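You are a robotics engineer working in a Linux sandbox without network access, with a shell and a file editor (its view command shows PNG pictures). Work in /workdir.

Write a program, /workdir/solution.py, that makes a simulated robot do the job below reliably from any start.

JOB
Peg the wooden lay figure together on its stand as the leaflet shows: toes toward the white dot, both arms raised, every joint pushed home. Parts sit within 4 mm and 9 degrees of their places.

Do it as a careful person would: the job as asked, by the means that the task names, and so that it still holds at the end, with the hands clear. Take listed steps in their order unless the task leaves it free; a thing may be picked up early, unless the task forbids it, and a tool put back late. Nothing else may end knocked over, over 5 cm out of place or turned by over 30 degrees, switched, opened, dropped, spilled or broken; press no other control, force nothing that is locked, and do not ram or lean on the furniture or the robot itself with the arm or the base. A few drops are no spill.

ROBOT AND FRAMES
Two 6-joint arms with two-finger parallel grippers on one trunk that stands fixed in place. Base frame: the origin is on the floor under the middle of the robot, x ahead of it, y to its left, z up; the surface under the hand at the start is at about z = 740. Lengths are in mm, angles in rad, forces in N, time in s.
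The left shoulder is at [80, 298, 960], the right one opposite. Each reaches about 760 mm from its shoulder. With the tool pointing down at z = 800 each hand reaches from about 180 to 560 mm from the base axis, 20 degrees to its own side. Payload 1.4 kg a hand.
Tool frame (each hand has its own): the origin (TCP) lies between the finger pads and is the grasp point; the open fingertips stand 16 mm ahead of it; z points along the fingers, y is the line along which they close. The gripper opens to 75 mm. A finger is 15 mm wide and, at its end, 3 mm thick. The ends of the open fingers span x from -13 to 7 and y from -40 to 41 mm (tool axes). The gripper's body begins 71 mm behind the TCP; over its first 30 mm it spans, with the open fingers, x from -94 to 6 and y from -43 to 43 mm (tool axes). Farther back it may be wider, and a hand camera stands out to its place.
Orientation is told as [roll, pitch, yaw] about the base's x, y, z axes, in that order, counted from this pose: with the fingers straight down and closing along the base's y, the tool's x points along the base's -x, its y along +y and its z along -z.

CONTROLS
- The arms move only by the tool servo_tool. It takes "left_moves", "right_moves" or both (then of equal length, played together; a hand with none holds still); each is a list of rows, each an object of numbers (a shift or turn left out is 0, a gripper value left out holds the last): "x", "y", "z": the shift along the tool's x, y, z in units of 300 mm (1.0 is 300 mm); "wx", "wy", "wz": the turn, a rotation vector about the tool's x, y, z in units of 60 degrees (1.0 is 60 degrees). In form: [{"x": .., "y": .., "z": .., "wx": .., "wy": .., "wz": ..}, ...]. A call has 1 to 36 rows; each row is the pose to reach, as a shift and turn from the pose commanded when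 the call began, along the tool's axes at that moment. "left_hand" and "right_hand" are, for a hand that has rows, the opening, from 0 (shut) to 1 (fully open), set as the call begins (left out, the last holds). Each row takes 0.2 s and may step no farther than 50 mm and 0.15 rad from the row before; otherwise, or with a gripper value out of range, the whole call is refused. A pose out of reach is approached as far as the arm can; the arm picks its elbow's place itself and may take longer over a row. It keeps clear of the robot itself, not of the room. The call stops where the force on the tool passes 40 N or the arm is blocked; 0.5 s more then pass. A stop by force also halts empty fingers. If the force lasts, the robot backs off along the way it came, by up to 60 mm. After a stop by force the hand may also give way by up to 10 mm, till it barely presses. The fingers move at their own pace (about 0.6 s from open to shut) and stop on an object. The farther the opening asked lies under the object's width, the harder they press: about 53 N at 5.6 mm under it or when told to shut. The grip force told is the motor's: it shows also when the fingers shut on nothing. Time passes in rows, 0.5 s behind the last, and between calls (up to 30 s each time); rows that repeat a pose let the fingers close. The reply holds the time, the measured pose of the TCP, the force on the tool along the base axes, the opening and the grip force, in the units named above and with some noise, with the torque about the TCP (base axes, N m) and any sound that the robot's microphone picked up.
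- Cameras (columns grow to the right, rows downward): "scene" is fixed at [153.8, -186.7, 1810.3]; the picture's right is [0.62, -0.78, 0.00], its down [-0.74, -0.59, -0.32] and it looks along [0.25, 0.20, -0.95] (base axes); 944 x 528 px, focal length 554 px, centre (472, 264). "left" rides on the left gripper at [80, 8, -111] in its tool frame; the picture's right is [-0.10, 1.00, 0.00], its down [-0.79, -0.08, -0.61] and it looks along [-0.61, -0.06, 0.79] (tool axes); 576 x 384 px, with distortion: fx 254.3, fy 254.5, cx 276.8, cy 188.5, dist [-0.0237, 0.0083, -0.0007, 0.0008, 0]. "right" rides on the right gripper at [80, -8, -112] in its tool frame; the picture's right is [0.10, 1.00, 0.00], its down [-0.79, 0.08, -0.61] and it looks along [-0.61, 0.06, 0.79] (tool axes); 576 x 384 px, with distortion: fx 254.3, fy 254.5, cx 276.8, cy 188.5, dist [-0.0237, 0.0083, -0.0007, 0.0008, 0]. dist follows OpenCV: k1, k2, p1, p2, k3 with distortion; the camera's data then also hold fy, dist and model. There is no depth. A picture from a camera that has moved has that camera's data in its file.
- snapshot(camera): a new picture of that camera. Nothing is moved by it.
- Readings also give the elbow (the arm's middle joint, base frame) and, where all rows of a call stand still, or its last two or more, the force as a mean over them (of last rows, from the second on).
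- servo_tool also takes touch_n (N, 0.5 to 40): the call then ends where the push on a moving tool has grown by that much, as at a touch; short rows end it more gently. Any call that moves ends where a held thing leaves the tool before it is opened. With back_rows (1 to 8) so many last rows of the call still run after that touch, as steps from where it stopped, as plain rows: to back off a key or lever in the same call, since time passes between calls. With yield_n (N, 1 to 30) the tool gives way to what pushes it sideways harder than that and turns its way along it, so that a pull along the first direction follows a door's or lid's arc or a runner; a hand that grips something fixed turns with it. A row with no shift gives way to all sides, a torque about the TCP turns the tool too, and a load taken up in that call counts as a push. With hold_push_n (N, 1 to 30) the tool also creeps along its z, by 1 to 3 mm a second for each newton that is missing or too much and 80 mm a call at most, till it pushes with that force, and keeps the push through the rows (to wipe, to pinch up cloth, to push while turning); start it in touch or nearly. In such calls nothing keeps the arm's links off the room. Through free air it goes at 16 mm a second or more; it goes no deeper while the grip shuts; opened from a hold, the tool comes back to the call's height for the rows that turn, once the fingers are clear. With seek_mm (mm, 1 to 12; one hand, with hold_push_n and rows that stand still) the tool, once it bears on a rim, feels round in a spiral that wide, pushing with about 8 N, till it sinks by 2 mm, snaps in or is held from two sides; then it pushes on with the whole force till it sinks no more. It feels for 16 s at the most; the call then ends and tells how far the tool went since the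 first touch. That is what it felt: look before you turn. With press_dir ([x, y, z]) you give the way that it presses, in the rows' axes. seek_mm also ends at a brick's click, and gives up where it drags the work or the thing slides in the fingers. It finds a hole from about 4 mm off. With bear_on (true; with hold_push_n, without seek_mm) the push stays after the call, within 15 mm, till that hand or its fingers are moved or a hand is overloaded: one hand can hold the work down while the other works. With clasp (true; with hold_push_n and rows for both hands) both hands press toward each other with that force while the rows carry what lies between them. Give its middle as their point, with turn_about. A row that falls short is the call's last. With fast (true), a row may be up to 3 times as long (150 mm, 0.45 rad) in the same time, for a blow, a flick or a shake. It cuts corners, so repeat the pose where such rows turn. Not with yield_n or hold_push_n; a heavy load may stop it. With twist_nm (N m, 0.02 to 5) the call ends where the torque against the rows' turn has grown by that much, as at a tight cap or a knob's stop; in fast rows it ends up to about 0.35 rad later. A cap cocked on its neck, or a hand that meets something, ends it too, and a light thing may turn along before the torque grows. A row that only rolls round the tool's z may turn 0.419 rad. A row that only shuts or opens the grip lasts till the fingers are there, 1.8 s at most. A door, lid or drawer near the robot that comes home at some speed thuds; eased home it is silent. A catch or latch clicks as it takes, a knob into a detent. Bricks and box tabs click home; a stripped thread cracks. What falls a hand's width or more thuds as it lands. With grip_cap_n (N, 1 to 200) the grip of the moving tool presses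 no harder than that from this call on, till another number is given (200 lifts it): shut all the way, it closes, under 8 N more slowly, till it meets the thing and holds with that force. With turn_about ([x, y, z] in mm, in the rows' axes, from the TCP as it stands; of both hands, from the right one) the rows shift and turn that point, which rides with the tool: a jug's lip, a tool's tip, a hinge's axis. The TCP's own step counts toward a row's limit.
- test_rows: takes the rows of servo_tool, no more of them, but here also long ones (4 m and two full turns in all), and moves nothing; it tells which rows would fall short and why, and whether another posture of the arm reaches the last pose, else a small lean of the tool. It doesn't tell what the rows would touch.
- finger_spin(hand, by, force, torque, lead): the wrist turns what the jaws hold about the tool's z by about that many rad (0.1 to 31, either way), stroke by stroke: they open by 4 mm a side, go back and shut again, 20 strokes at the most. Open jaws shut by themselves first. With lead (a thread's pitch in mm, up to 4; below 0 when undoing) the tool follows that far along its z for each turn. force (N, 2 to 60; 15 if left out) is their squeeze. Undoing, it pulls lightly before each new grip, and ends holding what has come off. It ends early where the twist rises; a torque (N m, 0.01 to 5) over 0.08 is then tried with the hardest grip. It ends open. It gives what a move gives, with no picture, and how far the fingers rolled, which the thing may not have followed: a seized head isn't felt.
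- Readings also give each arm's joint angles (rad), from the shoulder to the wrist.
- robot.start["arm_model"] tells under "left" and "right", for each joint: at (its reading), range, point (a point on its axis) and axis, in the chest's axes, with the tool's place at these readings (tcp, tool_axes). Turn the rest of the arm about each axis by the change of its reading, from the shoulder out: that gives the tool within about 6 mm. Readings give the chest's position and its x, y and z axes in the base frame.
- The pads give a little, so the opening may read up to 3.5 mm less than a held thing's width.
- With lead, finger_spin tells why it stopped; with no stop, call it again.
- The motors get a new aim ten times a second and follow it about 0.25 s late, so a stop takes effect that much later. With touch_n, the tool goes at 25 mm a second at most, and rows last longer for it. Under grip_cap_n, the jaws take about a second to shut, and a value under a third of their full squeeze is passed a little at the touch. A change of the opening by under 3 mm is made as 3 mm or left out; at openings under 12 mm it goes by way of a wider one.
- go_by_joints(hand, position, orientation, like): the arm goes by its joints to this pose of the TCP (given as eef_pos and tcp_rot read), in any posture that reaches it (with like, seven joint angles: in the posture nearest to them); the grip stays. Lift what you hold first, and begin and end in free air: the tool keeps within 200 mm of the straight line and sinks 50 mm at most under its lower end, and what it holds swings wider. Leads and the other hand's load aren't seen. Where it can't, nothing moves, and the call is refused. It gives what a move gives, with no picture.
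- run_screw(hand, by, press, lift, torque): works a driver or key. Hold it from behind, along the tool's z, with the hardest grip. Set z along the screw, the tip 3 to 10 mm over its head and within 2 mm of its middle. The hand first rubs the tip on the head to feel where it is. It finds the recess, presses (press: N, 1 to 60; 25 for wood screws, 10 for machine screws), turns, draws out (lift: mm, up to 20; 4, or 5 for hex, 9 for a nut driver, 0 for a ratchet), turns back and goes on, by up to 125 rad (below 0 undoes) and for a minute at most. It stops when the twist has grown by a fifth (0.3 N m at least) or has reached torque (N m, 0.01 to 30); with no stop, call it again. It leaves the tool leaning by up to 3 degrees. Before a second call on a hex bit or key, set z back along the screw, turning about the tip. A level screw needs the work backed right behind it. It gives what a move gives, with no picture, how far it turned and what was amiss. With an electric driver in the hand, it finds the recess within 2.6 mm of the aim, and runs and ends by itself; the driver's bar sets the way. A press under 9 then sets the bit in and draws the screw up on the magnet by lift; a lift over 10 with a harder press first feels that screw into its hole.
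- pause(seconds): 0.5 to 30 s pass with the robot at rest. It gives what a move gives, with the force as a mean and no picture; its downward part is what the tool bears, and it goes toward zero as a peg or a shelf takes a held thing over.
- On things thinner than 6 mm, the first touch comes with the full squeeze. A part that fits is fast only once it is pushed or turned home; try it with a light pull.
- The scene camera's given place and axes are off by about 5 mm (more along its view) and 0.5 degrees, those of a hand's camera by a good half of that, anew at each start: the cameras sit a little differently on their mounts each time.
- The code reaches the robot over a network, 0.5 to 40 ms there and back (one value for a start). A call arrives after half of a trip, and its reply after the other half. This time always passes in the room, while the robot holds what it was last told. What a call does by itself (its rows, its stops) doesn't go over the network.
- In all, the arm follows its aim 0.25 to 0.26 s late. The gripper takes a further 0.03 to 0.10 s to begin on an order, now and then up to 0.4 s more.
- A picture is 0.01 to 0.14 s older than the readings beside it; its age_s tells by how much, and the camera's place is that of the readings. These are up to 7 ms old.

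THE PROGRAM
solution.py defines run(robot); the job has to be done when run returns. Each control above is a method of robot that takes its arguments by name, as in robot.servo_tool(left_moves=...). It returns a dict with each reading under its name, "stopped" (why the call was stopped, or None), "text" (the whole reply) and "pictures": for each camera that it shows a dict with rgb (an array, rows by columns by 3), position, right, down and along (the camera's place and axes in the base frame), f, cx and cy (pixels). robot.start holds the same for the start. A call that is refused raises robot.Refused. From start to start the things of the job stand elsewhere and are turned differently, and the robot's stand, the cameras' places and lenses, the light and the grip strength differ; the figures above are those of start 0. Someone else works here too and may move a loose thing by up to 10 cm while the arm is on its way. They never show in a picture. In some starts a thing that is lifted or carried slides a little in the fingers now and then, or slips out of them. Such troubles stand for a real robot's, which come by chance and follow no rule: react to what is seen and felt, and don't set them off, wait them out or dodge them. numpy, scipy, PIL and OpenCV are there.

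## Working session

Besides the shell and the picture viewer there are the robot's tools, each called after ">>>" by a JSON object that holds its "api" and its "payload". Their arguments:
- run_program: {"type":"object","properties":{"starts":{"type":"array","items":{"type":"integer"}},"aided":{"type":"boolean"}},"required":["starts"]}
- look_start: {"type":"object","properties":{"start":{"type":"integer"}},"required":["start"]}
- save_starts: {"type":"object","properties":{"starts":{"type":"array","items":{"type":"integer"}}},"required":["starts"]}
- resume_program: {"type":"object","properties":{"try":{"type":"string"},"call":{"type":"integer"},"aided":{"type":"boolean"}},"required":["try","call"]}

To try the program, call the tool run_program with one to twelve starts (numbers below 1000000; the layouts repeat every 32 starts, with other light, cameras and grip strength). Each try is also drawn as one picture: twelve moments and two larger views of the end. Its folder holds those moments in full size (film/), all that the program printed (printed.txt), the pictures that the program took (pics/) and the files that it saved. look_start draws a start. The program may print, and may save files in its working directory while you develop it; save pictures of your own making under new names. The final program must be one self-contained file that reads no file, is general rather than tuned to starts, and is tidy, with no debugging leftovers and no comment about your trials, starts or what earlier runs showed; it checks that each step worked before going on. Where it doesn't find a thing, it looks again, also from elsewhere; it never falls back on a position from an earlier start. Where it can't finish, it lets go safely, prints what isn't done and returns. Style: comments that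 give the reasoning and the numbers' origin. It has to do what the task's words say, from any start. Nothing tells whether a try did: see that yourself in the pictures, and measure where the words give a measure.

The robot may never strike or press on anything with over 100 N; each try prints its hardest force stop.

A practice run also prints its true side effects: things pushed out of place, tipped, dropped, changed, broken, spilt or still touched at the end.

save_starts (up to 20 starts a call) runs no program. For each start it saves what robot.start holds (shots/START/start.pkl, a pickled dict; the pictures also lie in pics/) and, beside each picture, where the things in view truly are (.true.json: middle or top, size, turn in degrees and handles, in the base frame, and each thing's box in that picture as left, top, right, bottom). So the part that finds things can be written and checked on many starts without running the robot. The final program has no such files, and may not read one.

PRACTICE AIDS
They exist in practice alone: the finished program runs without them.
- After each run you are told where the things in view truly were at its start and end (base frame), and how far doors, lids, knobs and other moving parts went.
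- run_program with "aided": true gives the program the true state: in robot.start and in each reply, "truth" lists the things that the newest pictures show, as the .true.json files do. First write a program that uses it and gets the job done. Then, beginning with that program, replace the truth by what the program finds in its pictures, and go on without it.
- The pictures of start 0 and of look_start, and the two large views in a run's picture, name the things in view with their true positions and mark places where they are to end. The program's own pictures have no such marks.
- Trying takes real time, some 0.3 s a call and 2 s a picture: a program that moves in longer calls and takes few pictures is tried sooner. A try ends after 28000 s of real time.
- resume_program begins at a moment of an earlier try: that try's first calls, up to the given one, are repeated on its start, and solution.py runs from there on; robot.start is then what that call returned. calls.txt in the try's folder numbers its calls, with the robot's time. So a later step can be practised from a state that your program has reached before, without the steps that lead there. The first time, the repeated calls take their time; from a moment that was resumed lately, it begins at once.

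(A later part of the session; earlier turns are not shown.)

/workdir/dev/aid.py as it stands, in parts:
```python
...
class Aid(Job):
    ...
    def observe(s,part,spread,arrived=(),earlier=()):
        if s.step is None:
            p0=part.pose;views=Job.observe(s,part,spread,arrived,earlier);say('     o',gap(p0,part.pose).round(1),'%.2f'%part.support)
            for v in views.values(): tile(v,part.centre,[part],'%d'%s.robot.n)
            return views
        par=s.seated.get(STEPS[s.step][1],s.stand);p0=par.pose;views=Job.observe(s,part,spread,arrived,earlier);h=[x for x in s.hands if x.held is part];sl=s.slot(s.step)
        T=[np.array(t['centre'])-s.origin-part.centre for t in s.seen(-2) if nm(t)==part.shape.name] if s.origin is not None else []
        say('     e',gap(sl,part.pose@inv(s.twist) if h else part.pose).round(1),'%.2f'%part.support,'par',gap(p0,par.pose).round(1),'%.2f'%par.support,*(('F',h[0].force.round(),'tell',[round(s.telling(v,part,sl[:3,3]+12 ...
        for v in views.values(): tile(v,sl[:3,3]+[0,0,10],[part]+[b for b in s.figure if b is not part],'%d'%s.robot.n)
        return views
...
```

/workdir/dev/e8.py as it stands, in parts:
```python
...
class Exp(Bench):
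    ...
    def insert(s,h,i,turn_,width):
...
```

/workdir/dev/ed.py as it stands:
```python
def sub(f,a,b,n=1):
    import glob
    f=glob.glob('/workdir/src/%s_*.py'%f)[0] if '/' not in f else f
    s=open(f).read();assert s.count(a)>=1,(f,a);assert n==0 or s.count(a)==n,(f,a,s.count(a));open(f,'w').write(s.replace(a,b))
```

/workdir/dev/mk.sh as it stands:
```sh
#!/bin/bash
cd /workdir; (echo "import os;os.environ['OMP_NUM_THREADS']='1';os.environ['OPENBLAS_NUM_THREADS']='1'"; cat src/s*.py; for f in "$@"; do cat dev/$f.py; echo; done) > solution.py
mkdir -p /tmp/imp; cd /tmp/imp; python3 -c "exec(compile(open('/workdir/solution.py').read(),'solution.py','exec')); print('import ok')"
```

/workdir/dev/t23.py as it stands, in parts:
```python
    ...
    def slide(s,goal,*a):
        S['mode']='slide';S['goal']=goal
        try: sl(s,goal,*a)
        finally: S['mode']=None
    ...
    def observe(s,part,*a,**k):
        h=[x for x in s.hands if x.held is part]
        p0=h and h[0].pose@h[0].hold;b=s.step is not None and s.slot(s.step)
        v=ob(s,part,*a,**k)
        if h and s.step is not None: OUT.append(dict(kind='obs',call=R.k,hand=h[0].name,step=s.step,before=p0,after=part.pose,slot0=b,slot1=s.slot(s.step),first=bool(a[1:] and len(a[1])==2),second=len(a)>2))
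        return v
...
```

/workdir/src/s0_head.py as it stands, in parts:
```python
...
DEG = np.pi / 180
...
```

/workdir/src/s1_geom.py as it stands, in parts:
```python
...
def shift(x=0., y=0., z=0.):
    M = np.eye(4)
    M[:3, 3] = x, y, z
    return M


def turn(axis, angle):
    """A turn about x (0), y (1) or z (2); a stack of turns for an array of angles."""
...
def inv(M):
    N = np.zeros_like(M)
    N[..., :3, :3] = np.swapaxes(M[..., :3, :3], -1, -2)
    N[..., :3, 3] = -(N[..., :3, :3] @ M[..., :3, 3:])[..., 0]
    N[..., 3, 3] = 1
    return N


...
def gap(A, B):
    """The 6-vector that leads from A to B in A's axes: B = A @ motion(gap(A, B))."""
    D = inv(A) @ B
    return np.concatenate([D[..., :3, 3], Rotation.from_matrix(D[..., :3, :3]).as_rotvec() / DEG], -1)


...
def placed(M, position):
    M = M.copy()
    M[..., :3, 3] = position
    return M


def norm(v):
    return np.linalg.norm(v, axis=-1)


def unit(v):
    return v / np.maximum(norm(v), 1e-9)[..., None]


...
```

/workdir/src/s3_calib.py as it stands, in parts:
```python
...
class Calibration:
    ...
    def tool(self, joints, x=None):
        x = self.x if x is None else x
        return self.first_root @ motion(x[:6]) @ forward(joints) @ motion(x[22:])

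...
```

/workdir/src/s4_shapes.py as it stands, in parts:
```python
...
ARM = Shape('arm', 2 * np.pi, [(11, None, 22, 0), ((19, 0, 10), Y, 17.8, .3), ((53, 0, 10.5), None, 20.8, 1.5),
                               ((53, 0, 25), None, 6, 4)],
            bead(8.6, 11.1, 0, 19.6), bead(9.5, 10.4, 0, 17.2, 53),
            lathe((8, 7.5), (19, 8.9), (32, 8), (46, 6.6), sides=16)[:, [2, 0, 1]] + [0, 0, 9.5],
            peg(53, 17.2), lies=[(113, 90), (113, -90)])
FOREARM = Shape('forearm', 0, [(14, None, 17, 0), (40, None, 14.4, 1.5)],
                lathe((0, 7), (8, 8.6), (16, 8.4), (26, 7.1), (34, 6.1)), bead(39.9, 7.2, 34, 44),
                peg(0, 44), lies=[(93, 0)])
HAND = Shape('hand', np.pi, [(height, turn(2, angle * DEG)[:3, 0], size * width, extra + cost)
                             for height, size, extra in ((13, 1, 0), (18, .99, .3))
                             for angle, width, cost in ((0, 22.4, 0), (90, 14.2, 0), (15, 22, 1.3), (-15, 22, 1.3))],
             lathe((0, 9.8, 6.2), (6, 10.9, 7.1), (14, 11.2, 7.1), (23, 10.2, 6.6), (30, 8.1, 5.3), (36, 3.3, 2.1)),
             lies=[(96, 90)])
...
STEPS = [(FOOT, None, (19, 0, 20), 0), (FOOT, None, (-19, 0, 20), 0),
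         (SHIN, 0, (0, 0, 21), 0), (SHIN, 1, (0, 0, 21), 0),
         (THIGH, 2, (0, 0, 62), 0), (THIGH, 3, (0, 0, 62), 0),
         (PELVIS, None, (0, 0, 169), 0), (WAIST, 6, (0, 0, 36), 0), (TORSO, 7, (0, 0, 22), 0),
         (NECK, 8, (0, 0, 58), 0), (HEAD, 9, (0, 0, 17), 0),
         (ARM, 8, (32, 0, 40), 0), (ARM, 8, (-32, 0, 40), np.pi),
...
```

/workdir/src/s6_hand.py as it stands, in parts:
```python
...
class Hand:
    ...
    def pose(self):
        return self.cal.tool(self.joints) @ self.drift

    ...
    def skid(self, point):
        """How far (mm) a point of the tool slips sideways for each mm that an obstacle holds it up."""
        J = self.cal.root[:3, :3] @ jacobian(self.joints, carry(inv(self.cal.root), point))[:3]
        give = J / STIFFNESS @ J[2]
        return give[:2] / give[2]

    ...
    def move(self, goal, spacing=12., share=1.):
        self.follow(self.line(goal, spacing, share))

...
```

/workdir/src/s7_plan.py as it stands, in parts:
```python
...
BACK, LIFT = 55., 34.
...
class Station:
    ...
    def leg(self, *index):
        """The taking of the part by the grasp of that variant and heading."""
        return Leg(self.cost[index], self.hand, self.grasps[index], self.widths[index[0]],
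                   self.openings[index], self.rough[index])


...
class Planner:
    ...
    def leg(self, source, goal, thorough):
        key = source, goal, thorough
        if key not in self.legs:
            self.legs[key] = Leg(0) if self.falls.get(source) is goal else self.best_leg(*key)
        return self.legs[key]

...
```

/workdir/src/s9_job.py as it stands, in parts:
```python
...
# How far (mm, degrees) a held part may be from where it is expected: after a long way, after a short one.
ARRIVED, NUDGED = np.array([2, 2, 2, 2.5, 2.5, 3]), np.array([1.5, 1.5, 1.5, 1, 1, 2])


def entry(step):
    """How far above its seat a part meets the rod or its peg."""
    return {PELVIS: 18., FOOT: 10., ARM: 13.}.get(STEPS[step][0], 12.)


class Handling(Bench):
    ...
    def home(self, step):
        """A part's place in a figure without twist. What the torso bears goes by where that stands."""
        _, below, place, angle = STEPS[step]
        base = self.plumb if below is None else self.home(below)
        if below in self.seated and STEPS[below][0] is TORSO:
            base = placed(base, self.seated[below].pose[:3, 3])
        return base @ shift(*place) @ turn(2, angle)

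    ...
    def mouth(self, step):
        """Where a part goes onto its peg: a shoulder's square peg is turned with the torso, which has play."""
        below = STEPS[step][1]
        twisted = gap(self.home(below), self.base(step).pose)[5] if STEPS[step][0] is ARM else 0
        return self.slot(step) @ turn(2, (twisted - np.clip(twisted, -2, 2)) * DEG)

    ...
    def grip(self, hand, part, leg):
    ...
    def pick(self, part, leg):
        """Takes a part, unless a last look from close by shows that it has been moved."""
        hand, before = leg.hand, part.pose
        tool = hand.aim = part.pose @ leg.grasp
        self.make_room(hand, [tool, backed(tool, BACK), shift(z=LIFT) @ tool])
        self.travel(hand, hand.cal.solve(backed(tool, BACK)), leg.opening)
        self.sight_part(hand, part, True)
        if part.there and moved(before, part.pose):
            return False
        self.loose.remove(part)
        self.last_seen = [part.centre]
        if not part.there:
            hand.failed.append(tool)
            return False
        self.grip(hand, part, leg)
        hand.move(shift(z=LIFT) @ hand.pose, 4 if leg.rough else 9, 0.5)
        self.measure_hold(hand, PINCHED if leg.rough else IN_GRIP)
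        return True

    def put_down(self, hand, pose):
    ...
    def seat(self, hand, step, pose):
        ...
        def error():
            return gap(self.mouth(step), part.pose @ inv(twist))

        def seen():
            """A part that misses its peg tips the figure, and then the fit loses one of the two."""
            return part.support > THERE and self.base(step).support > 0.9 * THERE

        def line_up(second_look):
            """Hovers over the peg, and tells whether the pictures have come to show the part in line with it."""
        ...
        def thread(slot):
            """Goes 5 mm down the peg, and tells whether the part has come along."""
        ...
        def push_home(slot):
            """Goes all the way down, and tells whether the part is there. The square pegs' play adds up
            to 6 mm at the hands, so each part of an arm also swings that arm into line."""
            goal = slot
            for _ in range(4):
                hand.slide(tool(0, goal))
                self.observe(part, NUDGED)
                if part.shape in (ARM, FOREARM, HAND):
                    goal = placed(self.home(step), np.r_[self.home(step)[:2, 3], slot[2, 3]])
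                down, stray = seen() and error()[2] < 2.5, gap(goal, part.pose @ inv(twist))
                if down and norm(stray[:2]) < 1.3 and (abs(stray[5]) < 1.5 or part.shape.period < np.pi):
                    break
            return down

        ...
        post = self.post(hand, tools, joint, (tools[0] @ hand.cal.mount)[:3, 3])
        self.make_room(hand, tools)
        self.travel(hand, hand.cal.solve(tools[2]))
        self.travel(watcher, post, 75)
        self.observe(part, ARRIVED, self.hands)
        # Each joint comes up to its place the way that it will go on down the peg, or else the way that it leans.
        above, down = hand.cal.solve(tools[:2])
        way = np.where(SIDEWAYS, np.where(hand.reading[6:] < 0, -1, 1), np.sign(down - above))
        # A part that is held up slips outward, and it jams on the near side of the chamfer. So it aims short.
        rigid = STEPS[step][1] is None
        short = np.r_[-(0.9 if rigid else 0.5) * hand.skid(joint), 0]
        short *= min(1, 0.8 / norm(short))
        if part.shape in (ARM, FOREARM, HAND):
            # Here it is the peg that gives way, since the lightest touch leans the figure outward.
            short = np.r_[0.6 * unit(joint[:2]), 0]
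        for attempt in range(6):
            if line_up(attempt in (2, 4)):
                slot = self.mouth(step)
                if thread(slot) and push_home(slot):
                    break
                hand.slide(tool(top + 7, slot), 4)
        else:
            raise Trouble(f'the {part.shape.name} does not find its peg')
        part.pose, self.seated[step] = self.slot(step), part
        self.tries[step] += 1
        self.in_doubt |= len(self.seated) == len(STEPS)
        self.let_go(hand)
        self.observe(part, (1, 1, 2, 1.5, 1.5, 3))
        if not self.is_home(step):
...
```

```bash
cd /workdir; cat src/s8_bench.py
```

```text
# ---------------------------------------------------------------------------------------------
# The bench: what stands where, and getting the arms and their cameras about among it
# ---------------------------------------------------------------------------------------------

# What the survey looks at with the left hand (the right one mirrors it): the place on the mat, the
# distance, and the turn from the arm's own direction and the dip of the line of sight in degrees.
SURVEY = (((-125, 300), 300, 0, 80), ((-125, 260), 300, 45, 58), ((35, 300), 310, 30, 60),
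          ((135, 280), 310, -17, 55), ((105, 120), 310, 30, 50), ((-25, 100), 300, -30, 62),
          ((-135, 80), 300, -17, 82), ((-95, 170), 290, -45, 48), ((5, 220), 330, 0, 36))
# The pegs sit loosely, so a part on the figure may be found this far (mm, degrees) from its last place.
WOBBLE = np.array([.8, .8, .4, 1, 1, 1.5])
# The same for a loose part that is seen again, and for a part as the fingers close on a grip or pinch it.
AT_REST, IN_GRIP, PINCHED = np.array([(2, 2, 1, 2, 2, 4), (1.5, 1.5, 1.5, 4, 4, 5), (3, 3, 2, 7, 7, 14)])
PIN_BALLS = np.c_[PINS, np.full(len(PINS), 4.)]
# While a part is not accounted for, anything up to a thigh's height may stand anywhere.
ANYWHERE = np.c_[grid(np.arange(-260, 260, 80), np.arange(-440, 441, 80), [0]), np.full(84, 90.)]


def sight(hand, target, distance, heading, dip, below=19 * DEG):
    """Tool poses whose camera sees the target below the fingers, where they hide nothing."""
    heading, dip, distance = np.broadcast_arrays(heading, dip, distance)
    tools = tool_axes(heading, 52.3 * DEG - dip + below)
    way = np.stack([np.cos(heading) * np.cos(dip), np.sin(heading) * np.cos(dip), -np.sin(dip)], -1)
    return placed(tools, target - distance[..., None] * way - tools[..., :3, :3] @ hand.cal.mount[:3, 3])


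def moved(before, after):
    """Whether two sightings of a part differ by more than their errors."""
    change = gap(before, after)
    return norm(change[:3]) > 6 or norm(change[3:]) > 12


def heading_to(hand, point):
    out = point - hand.cal.root[:3, 3]
    return np.arctan2(out[1], out[0])


class Bench:
    def __init__(self, robot):
        self.robot = robot
        self.hands = left, right = [Hand(robot, name) for name in SIDE]
        left.other, right.other = right, left
        self.stand = Body(STAND, turn(2, -np.pi / 2), (2, 2, .2, .2, .2, 5))
        # The stand's pose as first found, without the tilt that noise gives it.
        self.plumb = self.stand.pose
        self.loose, self.seated, self.yielding = [], {}, False
        self.leaflet = leaflet_box(LEAFLET, 15, 110)
        # Where parts were last seen that have since been moved or dropped.
        self.last_seen = []
        # Once a part has fallen, it may lie on the stand or lean on something.
        self.spilt = False
        # How many parts the last search has failed to find; the work goes on till one of them is due.
        self.unfound = 0

    @property
    def figure(self):
        return [self.stand] + list(self.seated.values())

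    @property
    def missing(self):
        """The shapes of the parts that are neither loose in a known place, nor held, nor seated."""
        known = self.loose + list(self.seated.values()) + [hand.held for hand in self.hands if hand.held]
        return list((collections.Counter(step[0] for step in STEPS) -
                     collections.Counter(body.shape for body in known)).elements())

    def space(self, hand, without=(), alone=False):
        """The room for one arm; alone leaves out the other arm, which can be sent away."""
        balls = [body.balls for body in self.figure + self.loose if body not in without] + [PIN_BALLS]
        if len(self.missing) > self.unfound and hand.held is None:
            balls.append(ANYWHERE)
        if not alone:
            balls.append(hand.other.bulk() + [0, 0, 0, 12])
        return Space(hand, np.concatenate(balls), self.leaflet)

    def look(self, hand, picture=None, learn=True):
        """A picture, placed by the arm's calibration and the pins in it, from which the calibration
        learns. Without learn it is placed by how far the arm has moved since the last one."""
        view, cal, other = hand.look(picture), hand.cal, hand.other
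        if hand.width > 74 and len(cal.mount_fits) < 7:
            cal.learn_mount(view)
            cal.place(view)
        view.evidence = match_pins(view, 6 if len(cal.evidence) < 2 else 4) if learn else None
        if view.evidence:
            cal.learn(view.reading, view.evidence)
            cal.place(view)
            apply_evidence(view, view.evidence)
        if learn:
            hand.adopt(view)
        view.pose = hand.pose @ cal.mount
        view.own_jaws = [Body(jaw_shape(round(hand.width), False), inv(cal.mount))]
        view.other_jaws = [Body(jaw_shape(round(other.width), True), other.pose)]
        cover(view, [])
        return view

    def make_room(self, hand, tools):
        """Sends the other arm away if it stands where this one is about to work."""
        other = hand.other
        near = Space(hand, other.bulk(), self.leaflet)
        if other.held is None and near.clearance(hand.cal.solve(np.array(tools)), 75, walls=False).min() < 30:
            self.park(other)

    def travel(self, hand, joints, opening=None):
        """Takes the arm through free air to a posture. The other arm yields if it is in the way."""
        if hand.astray:
            hand.anchor()
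        other, width = hand.other, max(hand.width, opening or 0)
        ways = (Space.route, 16), (Space.route, 16), (Space.route, 10), (Space.wander, 9), (Space.route, 5)
        for k, (method, margin) in enumerate(ways[:1] * bool(hand.held) + ways):
            # If it can be done, a part is carried over the mat all the way, so that it can't fall to the floor.
            space = self.space(hand)
            space.fenced = k == 0 and bool(hand.held)
            path = method(space, hand.joints, joints, width, hand.load, margin)
            if path is not None:
                hand.drift, space.fenced = np.eye(4), False
                return hand.follow(space.paced(path, width, hand.load), opening)
            if other.held is None and not self.yielding:
                self.yielding = True
                with contextlib.suppress(Trouble):
                    self.park(other)
                self.yielding = False
        raise NoWay(f'the {hand.name} arm finds no free way')

    def parking(self, hand):
        return hand.cal.solve(hand.from_base @ placed(tool_axes(0.35 * hand.side, 0.2), (255, 390 * hand.side, 1000)))

    def park(self, hand):
        if abs(hand.joints - self.parking(hand)).max() > 0.1:
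            self.travel(hand, self.parking(hand))

    def find_board(self, hand):
        """Looks from high up, going by the robot's own frame, until two pictures have shown the pins."""
        views = [self.look(hand, self.robot.start['pictures'][hand.name])]
        for place, heading, pitch in (((330, 230, 1010), -.1, .2), ((380, 150, 1020), -.3, .3),
                                      ((300, 330, 1000), .1, .2), ((270, 130, 1000), -.4, 0),
                                      ((400, 260, 1010), 0, .1), ((260, 240, 990), -.2, 0)):
            if len(hand.cal.evidence) >= 2:
                break
            tool = placed(tool_axes(heading * hand.side, pitch), np.array(place) * [1, hand.side, 1])
            with contextlib.suppress(Trouble):
                hand.follow(subdivide([hand.joints, backward(inv(hand.base) @ tool)], 38, 0.11)[1:])
            views.append(self.look(hand))
        if len(hand.cal.evidence) < 2:
            raise Trouble(f'the {hand.name} camera does not find the board')
        with contextlib.suppress(Trouble):
            hand.follow(subdivide([hand.joints, self.parking(hand)], 38, 0.11)[1:])
        return views

    def survey(self, hand, sense=1):
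        """Pictures of one half of the table from many sides; with sense -1, from other sides."""
        views = []
        with contextlib.suppress(Trouble):
            self.park(hand.other)
        for place, distance, swing, dip in SURVEY:
            target = np.array([place[0], place[1] * hand.side, 0.])
            share, change = grid([1, .7, .4, 0], [0, 8, -8, 16, -16]).T
            heading = heading_to(hand, target) + share * swing * sense * hand.side * DEG
            joints = hand.cal.solve(sight(hand, target, distance, heading, (dip + change) * DEG))
            fine = (slack(joints) > 0.06) & (self.space(hand).clearance(joints, 75) > 15)
            if fine.any():
                with contextlib.suppress(Trouble):
                    self.travel(hand, joints[fine.argmax()], 75)
                    views.append(self.look(hand))
        return views

    def inspect(self, point, count, distances=(220, 260, 300, 360), dips=(30, 42, 55, 68, 80)):
        """Pictures of one place, each from as near as may be and from a new side."""
        options, views = [], []
        for hand in self.hands:
            swing, dip, distance = grid(np.arange(-75, 76, 15), dips, distances).T
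            tools = sight(hand, point, distance, heading_to(hand, point) + swing * DEG, dip * DEG)
            joints, space = hand.cal.solve(tools), self.space(hand, alone=True)
            fine = slack(joints) > 0.08
            fine[fine] = space.clearance(joints[fine], 75) > 16
            things = np.concatenate([body.balls for body in self.figure + self.loose])
            things = things[norm(things[:, :3] - point) > 60]
            for q, tool in zip(joints[fine], tools[fine]):
                eye = (tool @ hand.cal.mount)[:3, 3]
                if (cdist(np.linspace(point, eye, 25), things[:, :3]) > things[:, 3] + 6).all():
                    options.append((hand, q, tool, unit(eye - point), norm(eye - point)))

        def worth(option):
            hand, joints, _, side, distance = option
            novelty = min([norm(side - unit(view.pose[:3, 3] - point)) for view in views] + [0.9])
            return novelty / distance / (1 + 0.1 * norm(joints - hand.joints))

        for _ in range(count + 3):
            if options and len(views) < count:
                hand, joints, tool, *_ = options.pop(np.argmax([worth(option) for option in options]))
                with contextlib.suppress(Trouble):
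                    self.make_room(hand, [tool])
                    self.travel(hand, joints, 75)
                    views.append(self.look(hand))
        return views

    def open_spots(self, views):
        """The likely spots, without those on the leaflet and on the stand's blocks, which look like parts."""
        spots, (frame, low, high) = likely_spots(views), self.leaflet
        out = norm(spots[:, :2])
        free = (out > STAND_TIERS[1][0] + 2) | (out < 56) & self.spilt
        return spots[free & (box_distance(carry(frame, spots + 15 * UP), low, high) > 4)]

    def recount(self, views):
        """Strikes off the loose parts that the pictures no longer show where they were."""
        for part in list(self.loose):
            seen = Body(part.shape, part.pose, AT_REST)
            near = nearest_views(views, part.centre, 4)
            if len(near) > 1:
                refit(seen, near, [body for body in self.figure + self.loose if body is not part])
                if seen.points > 50 and (not seen.there or moved(part.pose, seen.pose)):
                    self.loose.remove(part)
                    self.last_seen.append(part.centre)

    def take_stock(self, views):
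        """Finds missing parts in the pictures. Most stand upright and are plain to see; what may be
        one of the others is looked at again from new sides before it counts."""
        if len(views) < 2:
            return
        self.recount(views)
        spots = self.open_spots(views)
        self.loose += find_parts(self.missing, views, self.figure + self.loose, spots, False, 0.72)[0]
        if not self.missing:
            return
        looked = []
        for guess in find_parts(self.missing, views, self.figure + self.loose, spots, True, 1)[1]:
            if guess.shape in self.missing and guess.support > 0.42 and len(looked) < 8 and \
                    all(norm(guess.centre - place) > 25 for place in looked):
                looked.append(guess.centre)
                close = self.inspect(guess.centre, 3)
                around = guess.centre + grid(*[np.arange(-15, 16, 3)] * 2, [0])
                around[:, 2] = ground(around)
                close += nearest_views(views, guess.centre, 2)
                best = find_parts(self.missing, close, self.figure + self.loose, around, True, 1)[1][:1]
                self.loose += [body for body in best if body.support > 0.58]

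    def search(self):
        """Looks for missing parts: first around where they were last seen, then over the whole table.
        The last round begins from nothing, in case one part has been taken for another."""
        self.unfound = 0
        while self.missing and self.last_seen:
            place = self.last_seen.pop()
            self.take_stock(self.inspect(np.r_[place[:2], 10], 4, (300, 340, 400), (32, 45, 60, 75)))
        for sense in (1, -1):
            if self.missing:
                views = [view for hand in self.hands for view in self.survey(hand, sense)]
                if sense < 0:
                    self.loose = []
                self.take_stock(views)
        self.last_seen, self.unfound = [], len(self.missing)
        if self.missing:
            raise NotFound('not to be found: ' + ', '.join(shape.name for shape in self.missing))

    def get_bearings(self):
        """Calibrates both arms on the board and finds the leaflet, the stand and the parts."""
        views = [view for hand in self.hands for view in self.find_board(hand)]
        views += [view for hand in self.hands for view in self.survey(hand)]
        for view in views:
            view.hand.cal.place(view)
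            if view.evidence:
                apply_evidence(view, view.evidence)
        self.leaflet = leaflet_box(find_leaflet(views))
        dot = find_dot(views)
        if dot is None:
            dot = find_dot(self.inspect(20 * UP, 4, (280, 320), (45, 60)))
        if dot is None:
            raise Trouble('the white dot does not show')
        self.stand.pose = turn(2, dot + np.pi / 2)
        fit([self.stand], views)
        self.stand.spread = np.array([.5, .5, .2, .2, .2, 1])
        self.plumb = placed(turn(2, gap(np.eye(4), self.stand.pose)[5] * DEG), self.stand.pose[:3, 3] * [1, 1, 0])
        self.take_stock(views)
```

```bash
cd /workdir; python3 - <<'EOF'
import sys;sys.path.insert(0,'dev')
from ed import sub
sub('s9','''ARRIVED, NUDGED = np.array([2, 2, 2, 2.5, 2.5, 3]), np.array([1.5, 1.5, 1.5, 1, 1, 2])
''','''ARRIVED, NUDGED = np.array([2, 2, 2, 2.5, 2.5, 3]), np.array([1.5, 1.5, 1.5, 1, 1, 2])
# A socket that is askew on its peg by over a degree or two locks on it. These tilts try every way.
ROCKING = [turn(2, angle) @ turn(1, 3 * DEG) @ turn(2, -angle) for angle in np.arange(6) * 60 * DEG]
# Friction at a shoulder tips the loose torso, which makes for more friction, unless the arm is tipped
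# the same way first: elbow down for going on, elbow up for coming off.
DROOP = turn(1, 3 * DEG)
''')
sub('s9','''            goal = slot
            for _ in range(4):
                hand.slide(tool(0, goal))
                self.observe(part, NUDGED)
                if part.shape in (ARM, FOREARM, HAND):
                    goal = placed(self.home(step), np.r_[self.home(step)[:2, 3], slot[2, 3]])
                down, stray = seen() and error()[2] < 2.5, gap(goal, part.pose @ inv(twist))
''','''            goal, droop, locked = slot, DROOP if part.shape is ARM else np.eye(4), False
            for _ in range(4):
                for tilt in ROCKING * locked:
                    with contextlib.suppress(NoWay):
                        hand.slide(tool(0, goal @ droop @ tilt), 5)
                hand.slide(tool(0, goal @ droop))
                self.observe(part, NUDGED)
                locked = bool(error()[2] > 2.5)
                if part.shape in (ARM, FOREARM, HAND) and not locked:
                    goal = placed(self.home(step), np.r_[self.home(step)[:2, 3], slot[2, 3]])
                down, stray = seen() and not locked, gap(goal, part.pose @ inv(twist))
''')
sub('s9','''        # A part that is held up slips outward, and it jams on the near side of the chamfer. So it aims short.
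        rigid = STEPS[step][1] is None
        short = np.r_[-(0.9 if rigid else 0.5) * hand.skid(joint), 0]
        short *= min(1, 0.8 / norm(short))
        if part.shape in (ARM, FOREARM, HAND):
            # Here it is the peg that gives way, since the lightest touch leans the figure outward.
            short = np.r_[0.6 * unit(joint[:2]), 0]
        for attempt in range(6):
            if line_up(attempt in (2, 4)):
                slot = self.mouth(step)
                if thread(slot) and push_home(slot):
                    break
''','''        rigid, short = STEPS[step][1] is None, np.zeros(3)
        if rigid:
            # A part that is held up slips outward, and it jams on the near side of the chamfer. So it aims short.
            short[:2] = -hand.skid(joint) * min(0.9, 0.8 / norm(hand.skid(joint)))
        elif part.shape in (ARM, FOREARM, HAND):
            # Here it is the peg that gives way, since the lightest touch leans the figure outward.
            short[:2] = 0.6 * unit(joint[:2])
        for attempt in range(6):
            if line_up(attempt in (2, 4)):
                slot = self.mouth(step)
                # Pulled off a peg that it sticks on, a part would lift the figure along; let go, it can drop home.
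                if thread(slot) and (push_home(slot) or not rigid):
                    break
''')
sub('s9','''        self.grip(hand, part, leg)
        hand.move(shift(z=LIFT) @ hand.pose, 4 if leg.rough else 9, 0.5)
''','''        self.grip(hand, part, leg)
        if part.shape is ARM and norm(part.pose[:2, 3]) < 45 and part.pose[2, 3] > 200:
            hand.slide(part.pose @ inv(DROOP) @ inv(hand.hold))
        hand.move(shift(z=LIFT) @ hand.pose, 4 if leg.rough else 9, 0.5)
''')
EOF
cat > dev/cfg.py <<'EOF'
RESUME='/workdir/runs/033_start17/call0620.pkl';LAST=13
EOF
dev/mk.sh rec state tiles aid cfg; awk 'length>120' src/*.py; grep -n "" runs/033_start17/calls.txt | sed -n 618,624p
```

```text
import ok
618:618 973.3 s snapshot
619:619 975.2 s servo_tool
620:620 975.2 s snapshot
621:621 981.0 s servo_tool
622:622 981.0 s snapshot
623:623 982.8 s servo_tool
624:624 982.8 s snapshot
```

>>> {"api": "resume_program", "payload": {"try": "033_start17", "call": 620}}

```text
start 17: the program ran to its end; ended at 1090 s after 107 calls; force stops 0; side effects: none; picture: runs/034_start17/film.png
truly, at the start (base frame, mm): figure foot middle [327.0, 29.0, 767.0], turned 140.0 degrees; figure foot middle [320.0, -403.0, 767.0], turned 58.0 degrees; figure shin middle [508.0, 101.0, 788.0], turned -46.0 degrees; figure shin middle [378.0, -78.0, 788.0], turned 8.0 degrees; figure thigh middle [412.0, 286.0, 790.0], turned 171.0 degrees; figure thigh middle [396.0, -192.0, 790.0], turned -169.0 degrees; figure pelvis middle [311.0, -29.0, 775.0], turned -5.0 degrees; figure waist ball middle [325.0, -335.0, 768.0], turned 176.0 degrees; figure torso middle [652.0, 114.0, 775.0], turned 61.0 degrees; figure neck middle [573.0, 23.0, 765.0], turned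 155.0 degrees; figure head middle [494.0, -217.0, 773.0], turned -27.0 degrees; figure arm middle [508.0, 212.0, 766.0], turned -124.0 degrees; figure arm middle [450.0, -366.0, 766.0], turned 70.0 degrees; figure forearm middle [354.0, 258.0, 779.0], turned 134.0 degrees; figure forearm middle [379.0, -295.0, 779.0], turned 71.0 degrees; figure hand middle [361.0, 140.0, 769.0], turned -106.0 degrees
truly, at the end (base frame, mm): figure foot middle [494.0, -89.0, 787.0], turned -90.0 degrees; figure foot middle [494.0, -51.0, 787.0], turned -90.0 degrees; figure shin middle [508.0, -51.0, 829.0], turned -159.0 degrees; figure shin middle [508.0, -89.0, 829.0], turned 151.0 degrees; figure thigh middle [508.0, -50.0, 893.0], turned 140.0 degrees; figure thigh middle [508.0, -89.0, 893.0], turned -72.0 degrees; figure pelvis middle [509.0, -70.0, 944.0], turned 91.0 degrees; figure waist ball middle [508.0, -70.0, 973.0], turned -90.0 degrees; figure torso middle [508.0, -70.0, 1013.0], turned 90.0 degrees; figure neck middle [508.0, -70.0, 1050.0], turned -154.0 degrees; figure head middle [508.0, -70.0, 1075.0], turned 155.0 degrees; figure arm middle [508.0, -128.0, 1033.0], turned -90.0 degrees; figure arm middle [508.0, -12.0, 1032.0], turned 90.0 degrees; figure forearm middle [354.0, 258.0, 779.0], turned 134.0 degrees; figure forearm middle [379.0, -295.0, 779.0], turned 71.0 degrees; figure hand middle [361.0, 140.0, 769.0], turned -106.0 degrees
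```

```bash
cd /workdir; cat runs/034_start17/out.txt | sed 's/true-est//; s/  */ /g; s/\[ /[/g' | cut -c1-150 | grep -v "truth"; ls runs/034_start17/
```

```text
PICK arm right [-58. -296. 14.] pitch 52 w 6/26 cost 7.6 call 620 t 975
 sight [0.4 0.3 0. 0.8 0.3 -0.8] drift [-0.2 -1.4 -0.2 0.3 -0. -0. ] 0.93 123 peg 1.00
 sight [-0. 0.2 0.4 0.4 -0.2 -0.5] drift [-0.1 -1.4 -0.2 0.3 -0. -0. ] 0.93 136 peg 1.00
 hold change [-0.5 -1. 0.8 -0.9 -0.5 1.3] 0.91
 width 4.2 hold [-0.8 0.3 -0.1 -0.9 -0.4 1.5] 0.91
 SEAT 12 call 628 t 986
 e [10.7 0.5 26. -0.7 0. 0.6] 0.94 par [-0.4 0.2 0. -0.5 -0.3 1. ] 0.78 F [-4. -3. -3.] tell [38, 11] 
 e [-1.4 0. 15.5 -0.2 0.2 -0.6] 0.94 par [0.1 -0. -0.1 -0.1 0.1 0.3] 0.84 F [4. 3. 2.] tell [42, 9] 
 e [0.8 0. 17.2 -0.4 0.3 -0. ] 0.95 par [-0.1 0.2 -0.1 0.1 0.1 0.1] 0.84 F [3. 2. 0.] tell [43, 10] 
 e [0. -0.3 10.3 -0.5 -0.2 0. ] 0.94 par [1. 0.3 0. 0.8 -1.2 -0.3] 0.84 F [2. 2. 0.] tell [41, 8] 
 e [0.1 0.5 17.5 -0.2 0.2 0.1] 0.94 par [-0.2 -0.1 0. -0.1 0.2 0.3] 0.82 F [0. -0. -1.] tell [42, 9] 
 e [-0.3 -0.8 14.5 -1.2 -0.8 0.7] 0.96 par [0.4 0.7 -0. -1.6 0.4 -0.9] 0.46 F [3. 4. 3.] tell [43, 9] 
 e [5.2 2.9 17.6 0.1 -0.3 0.2] 0.93 par [0.1 0.1 0. 0.1 0. -0.8] 0.87 F [2. 1. 2.] tell [41, 10] 
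 e [5.8 3.5 17.9 1.1 -0.3 0. ] 0.95 par [0.1 0.1 -0.2 0.3 -0.2 -0.3] 0.93 F [2. 1. 2.] tell [41, 20] 2nd 
 e [0.3 1.1 17.3 -0.3 0.1 -0.3] 0.96 par [0. -0. -0.1 0.1 -0. -0.4] 0.86 F [4. 3. 2.] tell [43, 21] 
 e [-0.4 0.2 19.7 0.1 -0.1 0.5] 0.97 par [0.1 0.1 -0. 0.1 -0.1 -0.1] 0.83 F [-2. -2. -2.] tell [43, 21] 
 e [0.5 -0.2 8.7 -0.1 -0.2 -0.3] 0.97 par [0.2 0.1 -0.1 0.4 -0.5 0.3] 0.88 F [3. 1. 2.] tell [41, 19] 
 e [0.2 -0.7 4.2 -0.5 2.5 0.3] 0.96 par [0.6 0.3 -0. 0.1 -0.9 0.2] 0.80 F [-2. -1. -2.] tell [35, 19] 
 e [-0.2 -1.2 0.2 -0.2 3. 0.9] 0.94 par [0.4 0.2 0.2 -0.2 -0.9 0.2] 0.80 F [3. 2. 2.] tell [33, 16] 
 e [0.3 -0.8 0.5 0.2 2.4 -0.1] 0.95 par [0. -0.8 -0.1 -0.4 0.2 0.1] 0.75 F [-2. -1. -1.] tell [34, 16] 
 e [0.1 -0.8 0.4 -0.1 2.5 0.1] 0.95 par [-0. -0.1 -0. 0.2 0.1 -0.1] 0.87 F [4. 4. 2.] tell [34, 16] 
 e [0.2 -0. 0.9 0.4 0.9 -0.2] 0.96 par [-0.5 0.4 -0.1 0.1 0.5 -0.1] 0.84 
PICK arm right [0. 283. 14.] pitch 52 w 6/26 cost 8.1 call 688 t 1041
 sight [0.3 1.6 -0.2 -2.4 0.1 -0.6] drift [-0. 0.2 -0. -0. -0. -0. ] 0.89 66 peg 1.00
 sight [1. 0.1 -0.7 -0.4 -0.8 -0.3] drift [-0.3 0.3 -0.1 -0. -0. -0. ] 0.90 67 peg 1.00
 hold change [-0.4 -0.3 0.3 0.3 0.1 0.7] 0.89
 width 4.5 hold [-1.8 -0.1 1. 0.3 0.1 0.9] 0.89
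 SEAT 11 call 697 t 1055
 e [11.4 1. 24.5 -0.4 0.4 -0.2] 0.94 par [-0.3 0.2 0. 0.7 0.5 0.1] 0.76 F [-4. 1. -2.] tell [0, 28] 
 e [-0.8 -1.9 16.2 -0. -0.2 0.5] 0.92 par [-0. -0. 0. 0.2 -0.1 0.4] 0.77 F [4. 0. 2.] tell [0, 35] 
 e [-0.7 -1.5 16.2 -0.2 -0.2 0.7] 0.92 par [-0.1 0.1 0. 0.2 0. -0.6] 0.73 F [4. 0. 2.] tell [0, 22] 2nd 
 e [0.7 -1.1 16.4 -0.2 0. 0.2] 0.91 par [-0.2 -0. 0.2 0.1 0.1 0. ] 0.83 F [-2. 0. -2.] tell [0, 22] 
 e [2. 0.1 18.5 0.2 -0.1 0.1] 0.91 par [-0.2 -0. 0. -0. 0.2 0.2] 0.88 F [-3. 0. -1.] tell [0, 22] 
 e [0.8 -0.4 15.5 -0.2 -0.1 0. ] 0.89 par [-0.1 -0.1 0.1 -0.1 0.2 -0.1] 0.86 F [0. -0. -0.] tell [0, 21] 
 e [-0.5 -0.3 7.7 0.4 -0.2 0.1] 0.89 par [0.1 0.4 0. -0.4 0.6 -0.2] 0.88 F [4. -0. 2.] tell [0, 16] 
 e [-0.6 -0.3 -0.9 -0.2 3.1 -0.1] 0.86 par [-0. 0.7 -0. 0.2 0.4 -0.8] 0.89 F [4. 0. -0.] tell [0, 11] 
 e [-0.4 0.2 0.9 0.6 0.9 0.2] 0.94 par [-0.1 -0.4 -0.1 0.1 0.1 -0.4] 0.89 
END 13 call 727 t 1090 cpu 17 MB 214
call0620.pkl
call0688.pkl
calls.txt
film
film.png
log.pkl
out.txt
p0628.jpg
p0697.jpg
pics
printed.txt
s0688_12.jpg
s0727_11.jpg
solution.py
```

```bash
cd /workdir; grep -n "SEAT 11 call 520" -B6 -A34 runs/033_start16/out.txt | sed 's/true-est//; s/  */ /g; s/\[ /[/g' | cut -c1-150; ls runs/033_start16/s05*.jpg
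```

```text
176- e [0.3 -0.3 0.3 -0.2 0.5 0.4] 0.96 par [-0.1 0.2 -0. -0. 0. -0. ] 0.81 
177-PICK arm right [-49. -330. 14.] pitch 52 w 21/41 cost 6.6 call 512 t 687
178- sight [-0.5 -0.1 -0.2 0. -0.3 0. ] drift [0.2 0.7 -0. -0.1 0. -0.1] 0.87 65 peg 1.00
179- sight [-0.7 -0.9 -1. -0. -0.3 0.3] drift [0. 0.6 -0.1 -0.1 0. -0.1] 0.90 67 peg 1.00
180- hold change [-0.2 0.3 -0.4 -0.2 0.1 -2.2] 0.87
181- width 18.8 hold [1.8 2. -0.7 -0.1 -0.2 -2.5] 0.87
182: SEAT 11 call 520 t 699
183- e [10.5 1.2 29.4 -0. 0.7 -0.1] 0.94 par [0.1 0.3 -0.2 1. -0.1 0.2] 0.86 F [-1. -0. 1.] tell [0, 27] 
184- e [-1.5 -0.2 16.9 0.1 -0.1 0.2] 0.93 par [-0. -0.1 0. 0.1 0.1 0.3] 0.86 F [6. 0. 2.] tell [1, 34] 
185- e [-1.5 -0.3 16.9 0. -0.3 0.6] 0.94 par [-0.1 0.1 0. 0. 0.1 -0.7] 0.85 F [6. 0. 2.] tell [1, 23] 2nd 
186- e [1.2 0.4 19.3 0.1 0.1 -0.1] 0.90 par [-0.5 -0. 0.1 0.1 0.4 -0.1] 0.90 F [4. 0. 1.] tell [1, 23] 
187- e [0. -0.1 11.7 0.2 0.1 -0.1] 0.91 par [-0.4 0. -0.1 -0. 1.1 0.2] 0.87 F [-1. 0. -1.] tell [1, 20] 
188- e [2.4 0.1 18.6 0.2 -0.2 -0.2] 0.91 par [-0.2 -0. 0.1 0. 0.4 0.2] 0.89 F [4. 0. 2.] tell [1, 23] 
189- e [2.1 -1.3 19. 0.3 -0.4 2.2] 0.94 par [0.3 -0.1 -0.2 -0.1 -0.6 0.2] 0.88 F [4. 0. 2.] tell [0, 33] 2nd 
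190- e [1.6 -0.1 18.3 0.2 -0.1 0.6] 0.96 par [0.2 0. -0. -0. -0.2 0.3] 0.90 F [1. -0. -1.] tell [1, 33] 
191- e [1.3 -0.6 18.9 0.2 0.2 0.3] 0.95 par [0. -0. -0. 0.1 -0. 0.2] 0.90 F [5. 0. 1.] tell [2, 33] 
192- e [2.9 2.6 15.2 1.1 1.4 -0. ] 0.95 par [-0.1 0.1 0.1 -0.3 0.1 -0.1] 0.91 F [-4. -1. -3.] tell [2, 32] 
193- e [-0.3 -1.2 18.9 0.2 0.1 -0.1] 0.95 par [0.1 0. 0. 0. -0. 0.3] 0.87 F [2. 0. 0.] tell [2, 34] 
194- e [-0.2 1.8 19.6 0.6 0.5 -3. ] 0.95 par [-0.1 -0. -0. -0.3 -0. -0.7] 0.88 F [2. 0. 0.] tell [2, 23] 2nd 
195- e [0.4 -1.1 18.2 0.4 -0. -0.1] 0.93 par [-0.5 -0.1 -0. 0.3 0.5 0.2] 0.89 F [6. 2. 2.] tell [0, 23] 
196- e [1.9 0.7 20.8 0.5 0.3 0.4] 0.91 par [-0.2 -0. 0. -0.1 0.5 -0. ] 0.87 F [3. -0. 3.] tell [1, 23] 
197- e [1.6 -0.7 15.9 -0.2 -0.3 -0.1] 0.92 par [-0.2 0. 0.1 -0. 0.2 -0.1] 0.89 F [0. -0. -2.] tell [1, 23] 
198- e [0.7 -0. 19.4 -0. 0.3 -0.1] 0.93 par [-0. -0.1 0. -0.2 0.2 -0.1] 0.89 F [4. 0. 2.] tell [1, 22] 
199- e [3.4 0.2 15.5 2. 4.4 0.4] 0.94 par [-0. 0.1 -0.1 0. -0.2 0.4] 0.91 F [5. -2. 2.] tell [1, 23] 
200- e [-0.2 -2.4 21.8 0.7 2.9 0.2] 0.76 par [0.1 0. -0. 0.1 -0. 0.1] 0.88 F [-4. -0. -2.] tell [1, 23] 
201- e [-0.6 -2.3 23. 1.5 4.9 0.7] 0.97 par [0.5 0.1 -0.2 0.2 -0.9 0. ] 0.87 F [-4. -0. -2.] tell [0, 34] 2nd 
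202-TROUBLE the right arm does not reach call 590 t 777 [-66. -34. 301.] [-4. -92. 306.]
203- hold change [-0.1 0.1 0.1 -0.3 0.1 -0.3] 0.83
204- put down at [-82. -178. 0.] call 591 t 777
205- hold change [-0.2 0.4 0.1 0.3 0.3 -0.3] 0.88
206- sight [1.1 -1. -0.6 -0.4 0.2 -0.3] drift [-0.2 -0.6 0.4 0.1 0.1 0. ] 0.89 71 peg 1.00
207-PICK arm left [-105. -164. 14.] pitch 52 w 22/42 cost 4.6 call 600 t 800
208- sight [0.7 0.3 0.1 0.3 -0.1 -0.1] drift [-0.4 0.8 0.4 -0.1 -0. 0. ] 0.90 108 peg 1.00
209- sight [-0.2 -2.8 -1.4 0.7 -0.6 0.5] drift [-0.2 0.8 0.4 -0.1 0. 0. ] 0.79 106 peg 1.00
210- hold change [-0.4 0.5 2.1 -1.3 -0.3 0.1] 0.82
211- width 20.6 hold [0.1 0.1 0.9 -1.2 -0.3 0.3] 0.82
212- SEAT 12 call 610 t 818
213- e [8.8 3.8 27.9 -0.1 0.8 -0.9] 0.91 par [0.2 -0.2 -0. -0.3 -0.4 -1. ] 0.86 F [-5. 1. -1.] tell [2, 17] 
214- e [2.6 -1.7 16.7 -0.4 0.1 -0.2] 0.89 par [0.1 -0.2 0. 0. -0.1 -0.5] 0.88 F [0. 1. -2.] tell [6, 23] 
215- e [2.6 -3.1 17.1 -0.7 0.1 0.9] 0.91 par [0.1 0.1 0. -0.4 -0.1 1.1] 0.86 F [0. 1. -2.] tell [5, 15] 2nd 
216- e [0.4 0.6 16.6 0.1 -0. -0.4] 0.84 par [0. 0.2 0.2 0.4 0.1 0.2] 0.80 F [4. -1. 1.] tell [3, 17] 
runs/033_start16/s0512_10.jpg
runs/033_start16/s0590_11.jpg
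```

```bash
cd /workdir; for s in 16 17 19; do echo == $s; grep -n "TROUBLE.*left the" -B9 runs/033_start$s/out.txt | grep -v "sight\|truth" | sed 's/true-est//; s/  */ /g; s/\[ /[/g' | cut -c1-150; done; grep -h "TROUBLE.*left the" runs/03[0-2]*/out.txt | cut -c1-100
```

```text
== 16
275- e [0.1 0.2 1. 0.5 1. -0.9] 0.95 par [-0.1 -0.1 0.4 -0.2 1.7 -0. ] 0.92 
276-TROUBLE the hand does not show in its place call 773 t 1025 [-33. 84. 403.] [-54. -35. 350.]
277-AUDIT call 795 t 1078 unseated [] loose 1 0:[-0.1 -0.1 -1.4 -0.5 0.4 -0.9] s0.00 1:[-0.3 -0.5 -1.1 -0.2 0.2 -0.1] s0.00 2:[-0.6 -0.5 1.3 0.6 0.5 0
278-PICK hand right [-194. -225. 17.] pitch 0 w 14/34 cost 1.1 call 795 t 1078
281- hold change [0.5 -1.5 -0.2 0.6 0.1 -0.9] 0.84
282- width 13.2 hold [0.3 0.4 -0.1 1.1 -0. -0.8] 0.84
283- put down at [-180. 0. 0.] call 803 t 1098
284:TROUBLE the hand has left the right hand call 805 t 1107 [-252. 405. 249.] [-177. 45. 150.]
== 17
106- SEAT 5 call 309 t 476
107- e [-11.5 1.6 25.2 0.1 -0.5 0.1] 0.95 par [-0. -0.5 0. -0.3 0. 0. ] 0.91 F [-6. 2. -1.] tell [15, 27] 
108- e [-0.8 0.2 16. -0.1 -0. 0.1] 0.93 par [0. -0. 0. -0.1 -0. 0. ] 0.92 F [-2. 1. 1.] tell [14, 33] 
109- e [-0.4 -0.2 4.7 -0. -0. 0.1] 0.93 par [0.1 0. 0.1 -0.1 -0.7 0. ] 0.94 F [0. 0. 1.] tell [12, 36] 
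110- e [-0.3 -0. -0.4 0.3 -0. 0. ] 0.93 par [0.1 0.1 0.1 0.1 -0.2 0. ] 0.92 F [0. -0. 1.] tell [10, 31] 
111- e [-0.1 -0. 0.3 -0. -0. -0.5] 0.92 par [-0. 0.2 -0. -0.1 0.2 -0. ] 0.95 
112-PICK pelvis left [-197. 41. 24.] pitch 52 w 67/75 cost 4.7 call 328 t 500
115:TROUBLE the left arm stopped in row 5 (left hand): the held thing left the tool; the commanded pose is now the measured one call 337 t 519 [-197. 
116- hold change [-4.2 5.6 5.3 5.7 -0.8 -13.3] 0.53
117-LAY
118-STOCK 4 views; wanted ['pelvis'] lost ['head'] found 1 pelv(-172 80 t0 s0.85) call 353 t 560
119-STOCK 4 views; wanted ['head'] lost [] found 1 head(39 -171 t80 s0.98) call 368 t 597
120-PICK pelvis right [-173. 81. 23.] pitch 52 w 36/56 cost 1.5 call 368 t 597
123:TROUBLE the pelvis has left the right hand call 375 t 611 [-254. 460. 250.] [-175. 77. 55.]
--
235- e [-5.7 -6.6 9.3 -2.2 2. 0.5] 0.81 par [-0.5 -0.4 -0. -0.5 -0.4 -0.6] 0.35 F [3. 3. 5.] tell [44, 11] 
236- e [-3.7 -4.9 9.2 -2.7 1.6 0.4] 0.83 par [0.3 -0.1 0. -0.3 0.1 -0.2] 0.35 F [4. 1. 3.] tell [45, 10] 
237- e [-3.9 -3.2 12.7 -3.1 -1.6 5.1] 0.63 par [0.1 -0.5 0. -0.2 -0.8 1.3] 0.26 F [3. 2. 2.] tell [45, 7] 
238- e [-0.7 -8.5 11.3 -8.8 -2.8 9.6] 0.56 par [0.6 0.1 0.3 -0.8 -0.4 2.4] 0.57 F [3. 2. 2.] tell [46, 19] 2nd 
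239- e [-0.1 2.5 13.8 -6.8 -1.4 3.6] 0.47 par [0.3 0.1 0.2 -0.4 0. -0.2] 0.19 F [0. 0. -1.] tell [40, 20] 
240- e [0. 2. 14.3 -6.4 -2.1 4.2] 0.51 par [-0.4 0.1 0.2 -0.4 0. -0.1] 0.14 F [0. 0. -1.] tell [41, 9] 2nd 
241-TROUBLE the right arm does not reach call 700 t 1062 [-40. 158. 292.] [-1. 83. 314.]
242- hold change [-0.7 -1. -0.8 1.3 2.7 -6.3] 0.85
243- put down at [-94. -90. -0.] call 701 t 1062
244:TROUBLE the arm has left the right hand call 703 t 1081 [-40. 158. 292.] [-143. -90. 66.]
== 19
71- e [1.4 0.3 17.2 0.4 -0.4 0. ] 0.93 par [-0.1 -0.1 0.1 -0.1 -0. 0. ] 0.94 F [-0. 0. 1.] tell [17, 33] 
72- e [-0.9 0.1 16.1 0.2 -0.2 -0.1] 0.91 par [-0. -0.1 -0. -0.1 0.1 0. ] 0.96 F [-1. -0. 0.] tell [17, 33] 
73- e [-0.4 0.2 7. 0.3 -0.2 0. ] 0.92 par [-0.1 -0. 0. -0.4 -0.3 0. ] 0.95 F [-1. 0. 1.] tell [18, 32] 
74- e [-0.3 0.2 0.1 0.4 -0.4 0. ] 0.92 par [-0. 0.1 0.1 -1. -0.1 0. ] 0.94 F [-0. 0. 2.] tell [18, 27] 
75- e [-0.4 0.1 -0.2 0. 0. -0.3] 0.89 par [-0.1 -0.2 -0.1 0.5 -0.3 -0. ] 0.93 F [-5. 1. 1.] tell [17, 27] 
76- e [-0.2 0.2 0.3 0.2 -0.1 0. ] 0.92 par [0. 0.2 -0. 0.2 0.3 0. ] 0.95 
77-PICK pelvis left [-196. 35. 24.] pitch 38 w 67/75 cost 4.4 call 230 t 300
80:TROUBLE the pelvis has left the left hand call 239 t 318 [-200. 36. 58.] [-246. -472. 252.]
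81-STOCK 4 views; wanted ['pelvis'] lost [] found 1 pelv(-197 34 t0 s0.84) call 249 t 339
82-PICK pelvis left [-198. 34. 24.] pitch 38 w 67/75 cost 3.8 call 249 t 339
85- hold change [0.6 -0.3 -0.1 -0.7 0.2 0.4] 0.82
86- width 65.7 hold [0.1 -1.2 0.1 -0.7 0.1 0.7] 0.82
87- SEAT 6 call 258 t 352
88:TROUBLE the pelvis has left the left hand call 261 t 363 [-62. -4. 205.] [-245. -474. 251.]
TROUBLE the head has left the left hand call 488 t 672 [-174.   85.   60.] [-236. -465.  243.]
TROUBLE the arm has left the right hand call 586 t 716 [-107.   78.  346.] [-101. -205.   97.]
TROUBLE the hand has left the right hand call 520 t 704 [-38.  30. 393.] [ -7. -84. 376.]
TROUBLE the forearm has left the right hand call 577 t 810 [-122.   76.  313.] [-68. -95. 212.]
TROUBLE the thigh has left the left hand call 239 t 346 [146. 115.  45.] [ -8. -47. 194.]
TROUBLE the torso has left the left hand call 492 t 714 [ 63. 189.  40.] [-295. -371.  249.]
TROUBLE the left arm stopped in row 4 (left hand): the held thing left the tool; the commanded pose 
TROUBLE the foot has left the right hand call 56 t 101 [-236.  412.  244.] [-181. -143.   64.]
TROUBLE the torso has left the left hand call 416 t 637 [-21. 250.  86.] [-34.   2. 293.]
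TROUBLE the arm has left the right hand call 803 t 1225 [-237.  414.  244.] [-164.  -83.  177.]
TROUBLE the arm has left the left hand call 554 t 785 [-52. 245. 109.] [-301. -473.  252.]
TROUBLE the foot has left the right hand call 65 t 136 [-258.  364.  252.] [-64. 186. 112.]
TROUBLE the arm has left the right hand call 468 t 693 [-260.  363.  253.] [-40. -76. 135.]
TROUBLE the arm has left the right hand call 582 t 892 [-24. -70. 353.] [ -42. -130.   85.]
TROUBLE the arm has left the right hand call 505 t 707 [-32.  81. 352.] [ -78. -333.  108.]
```

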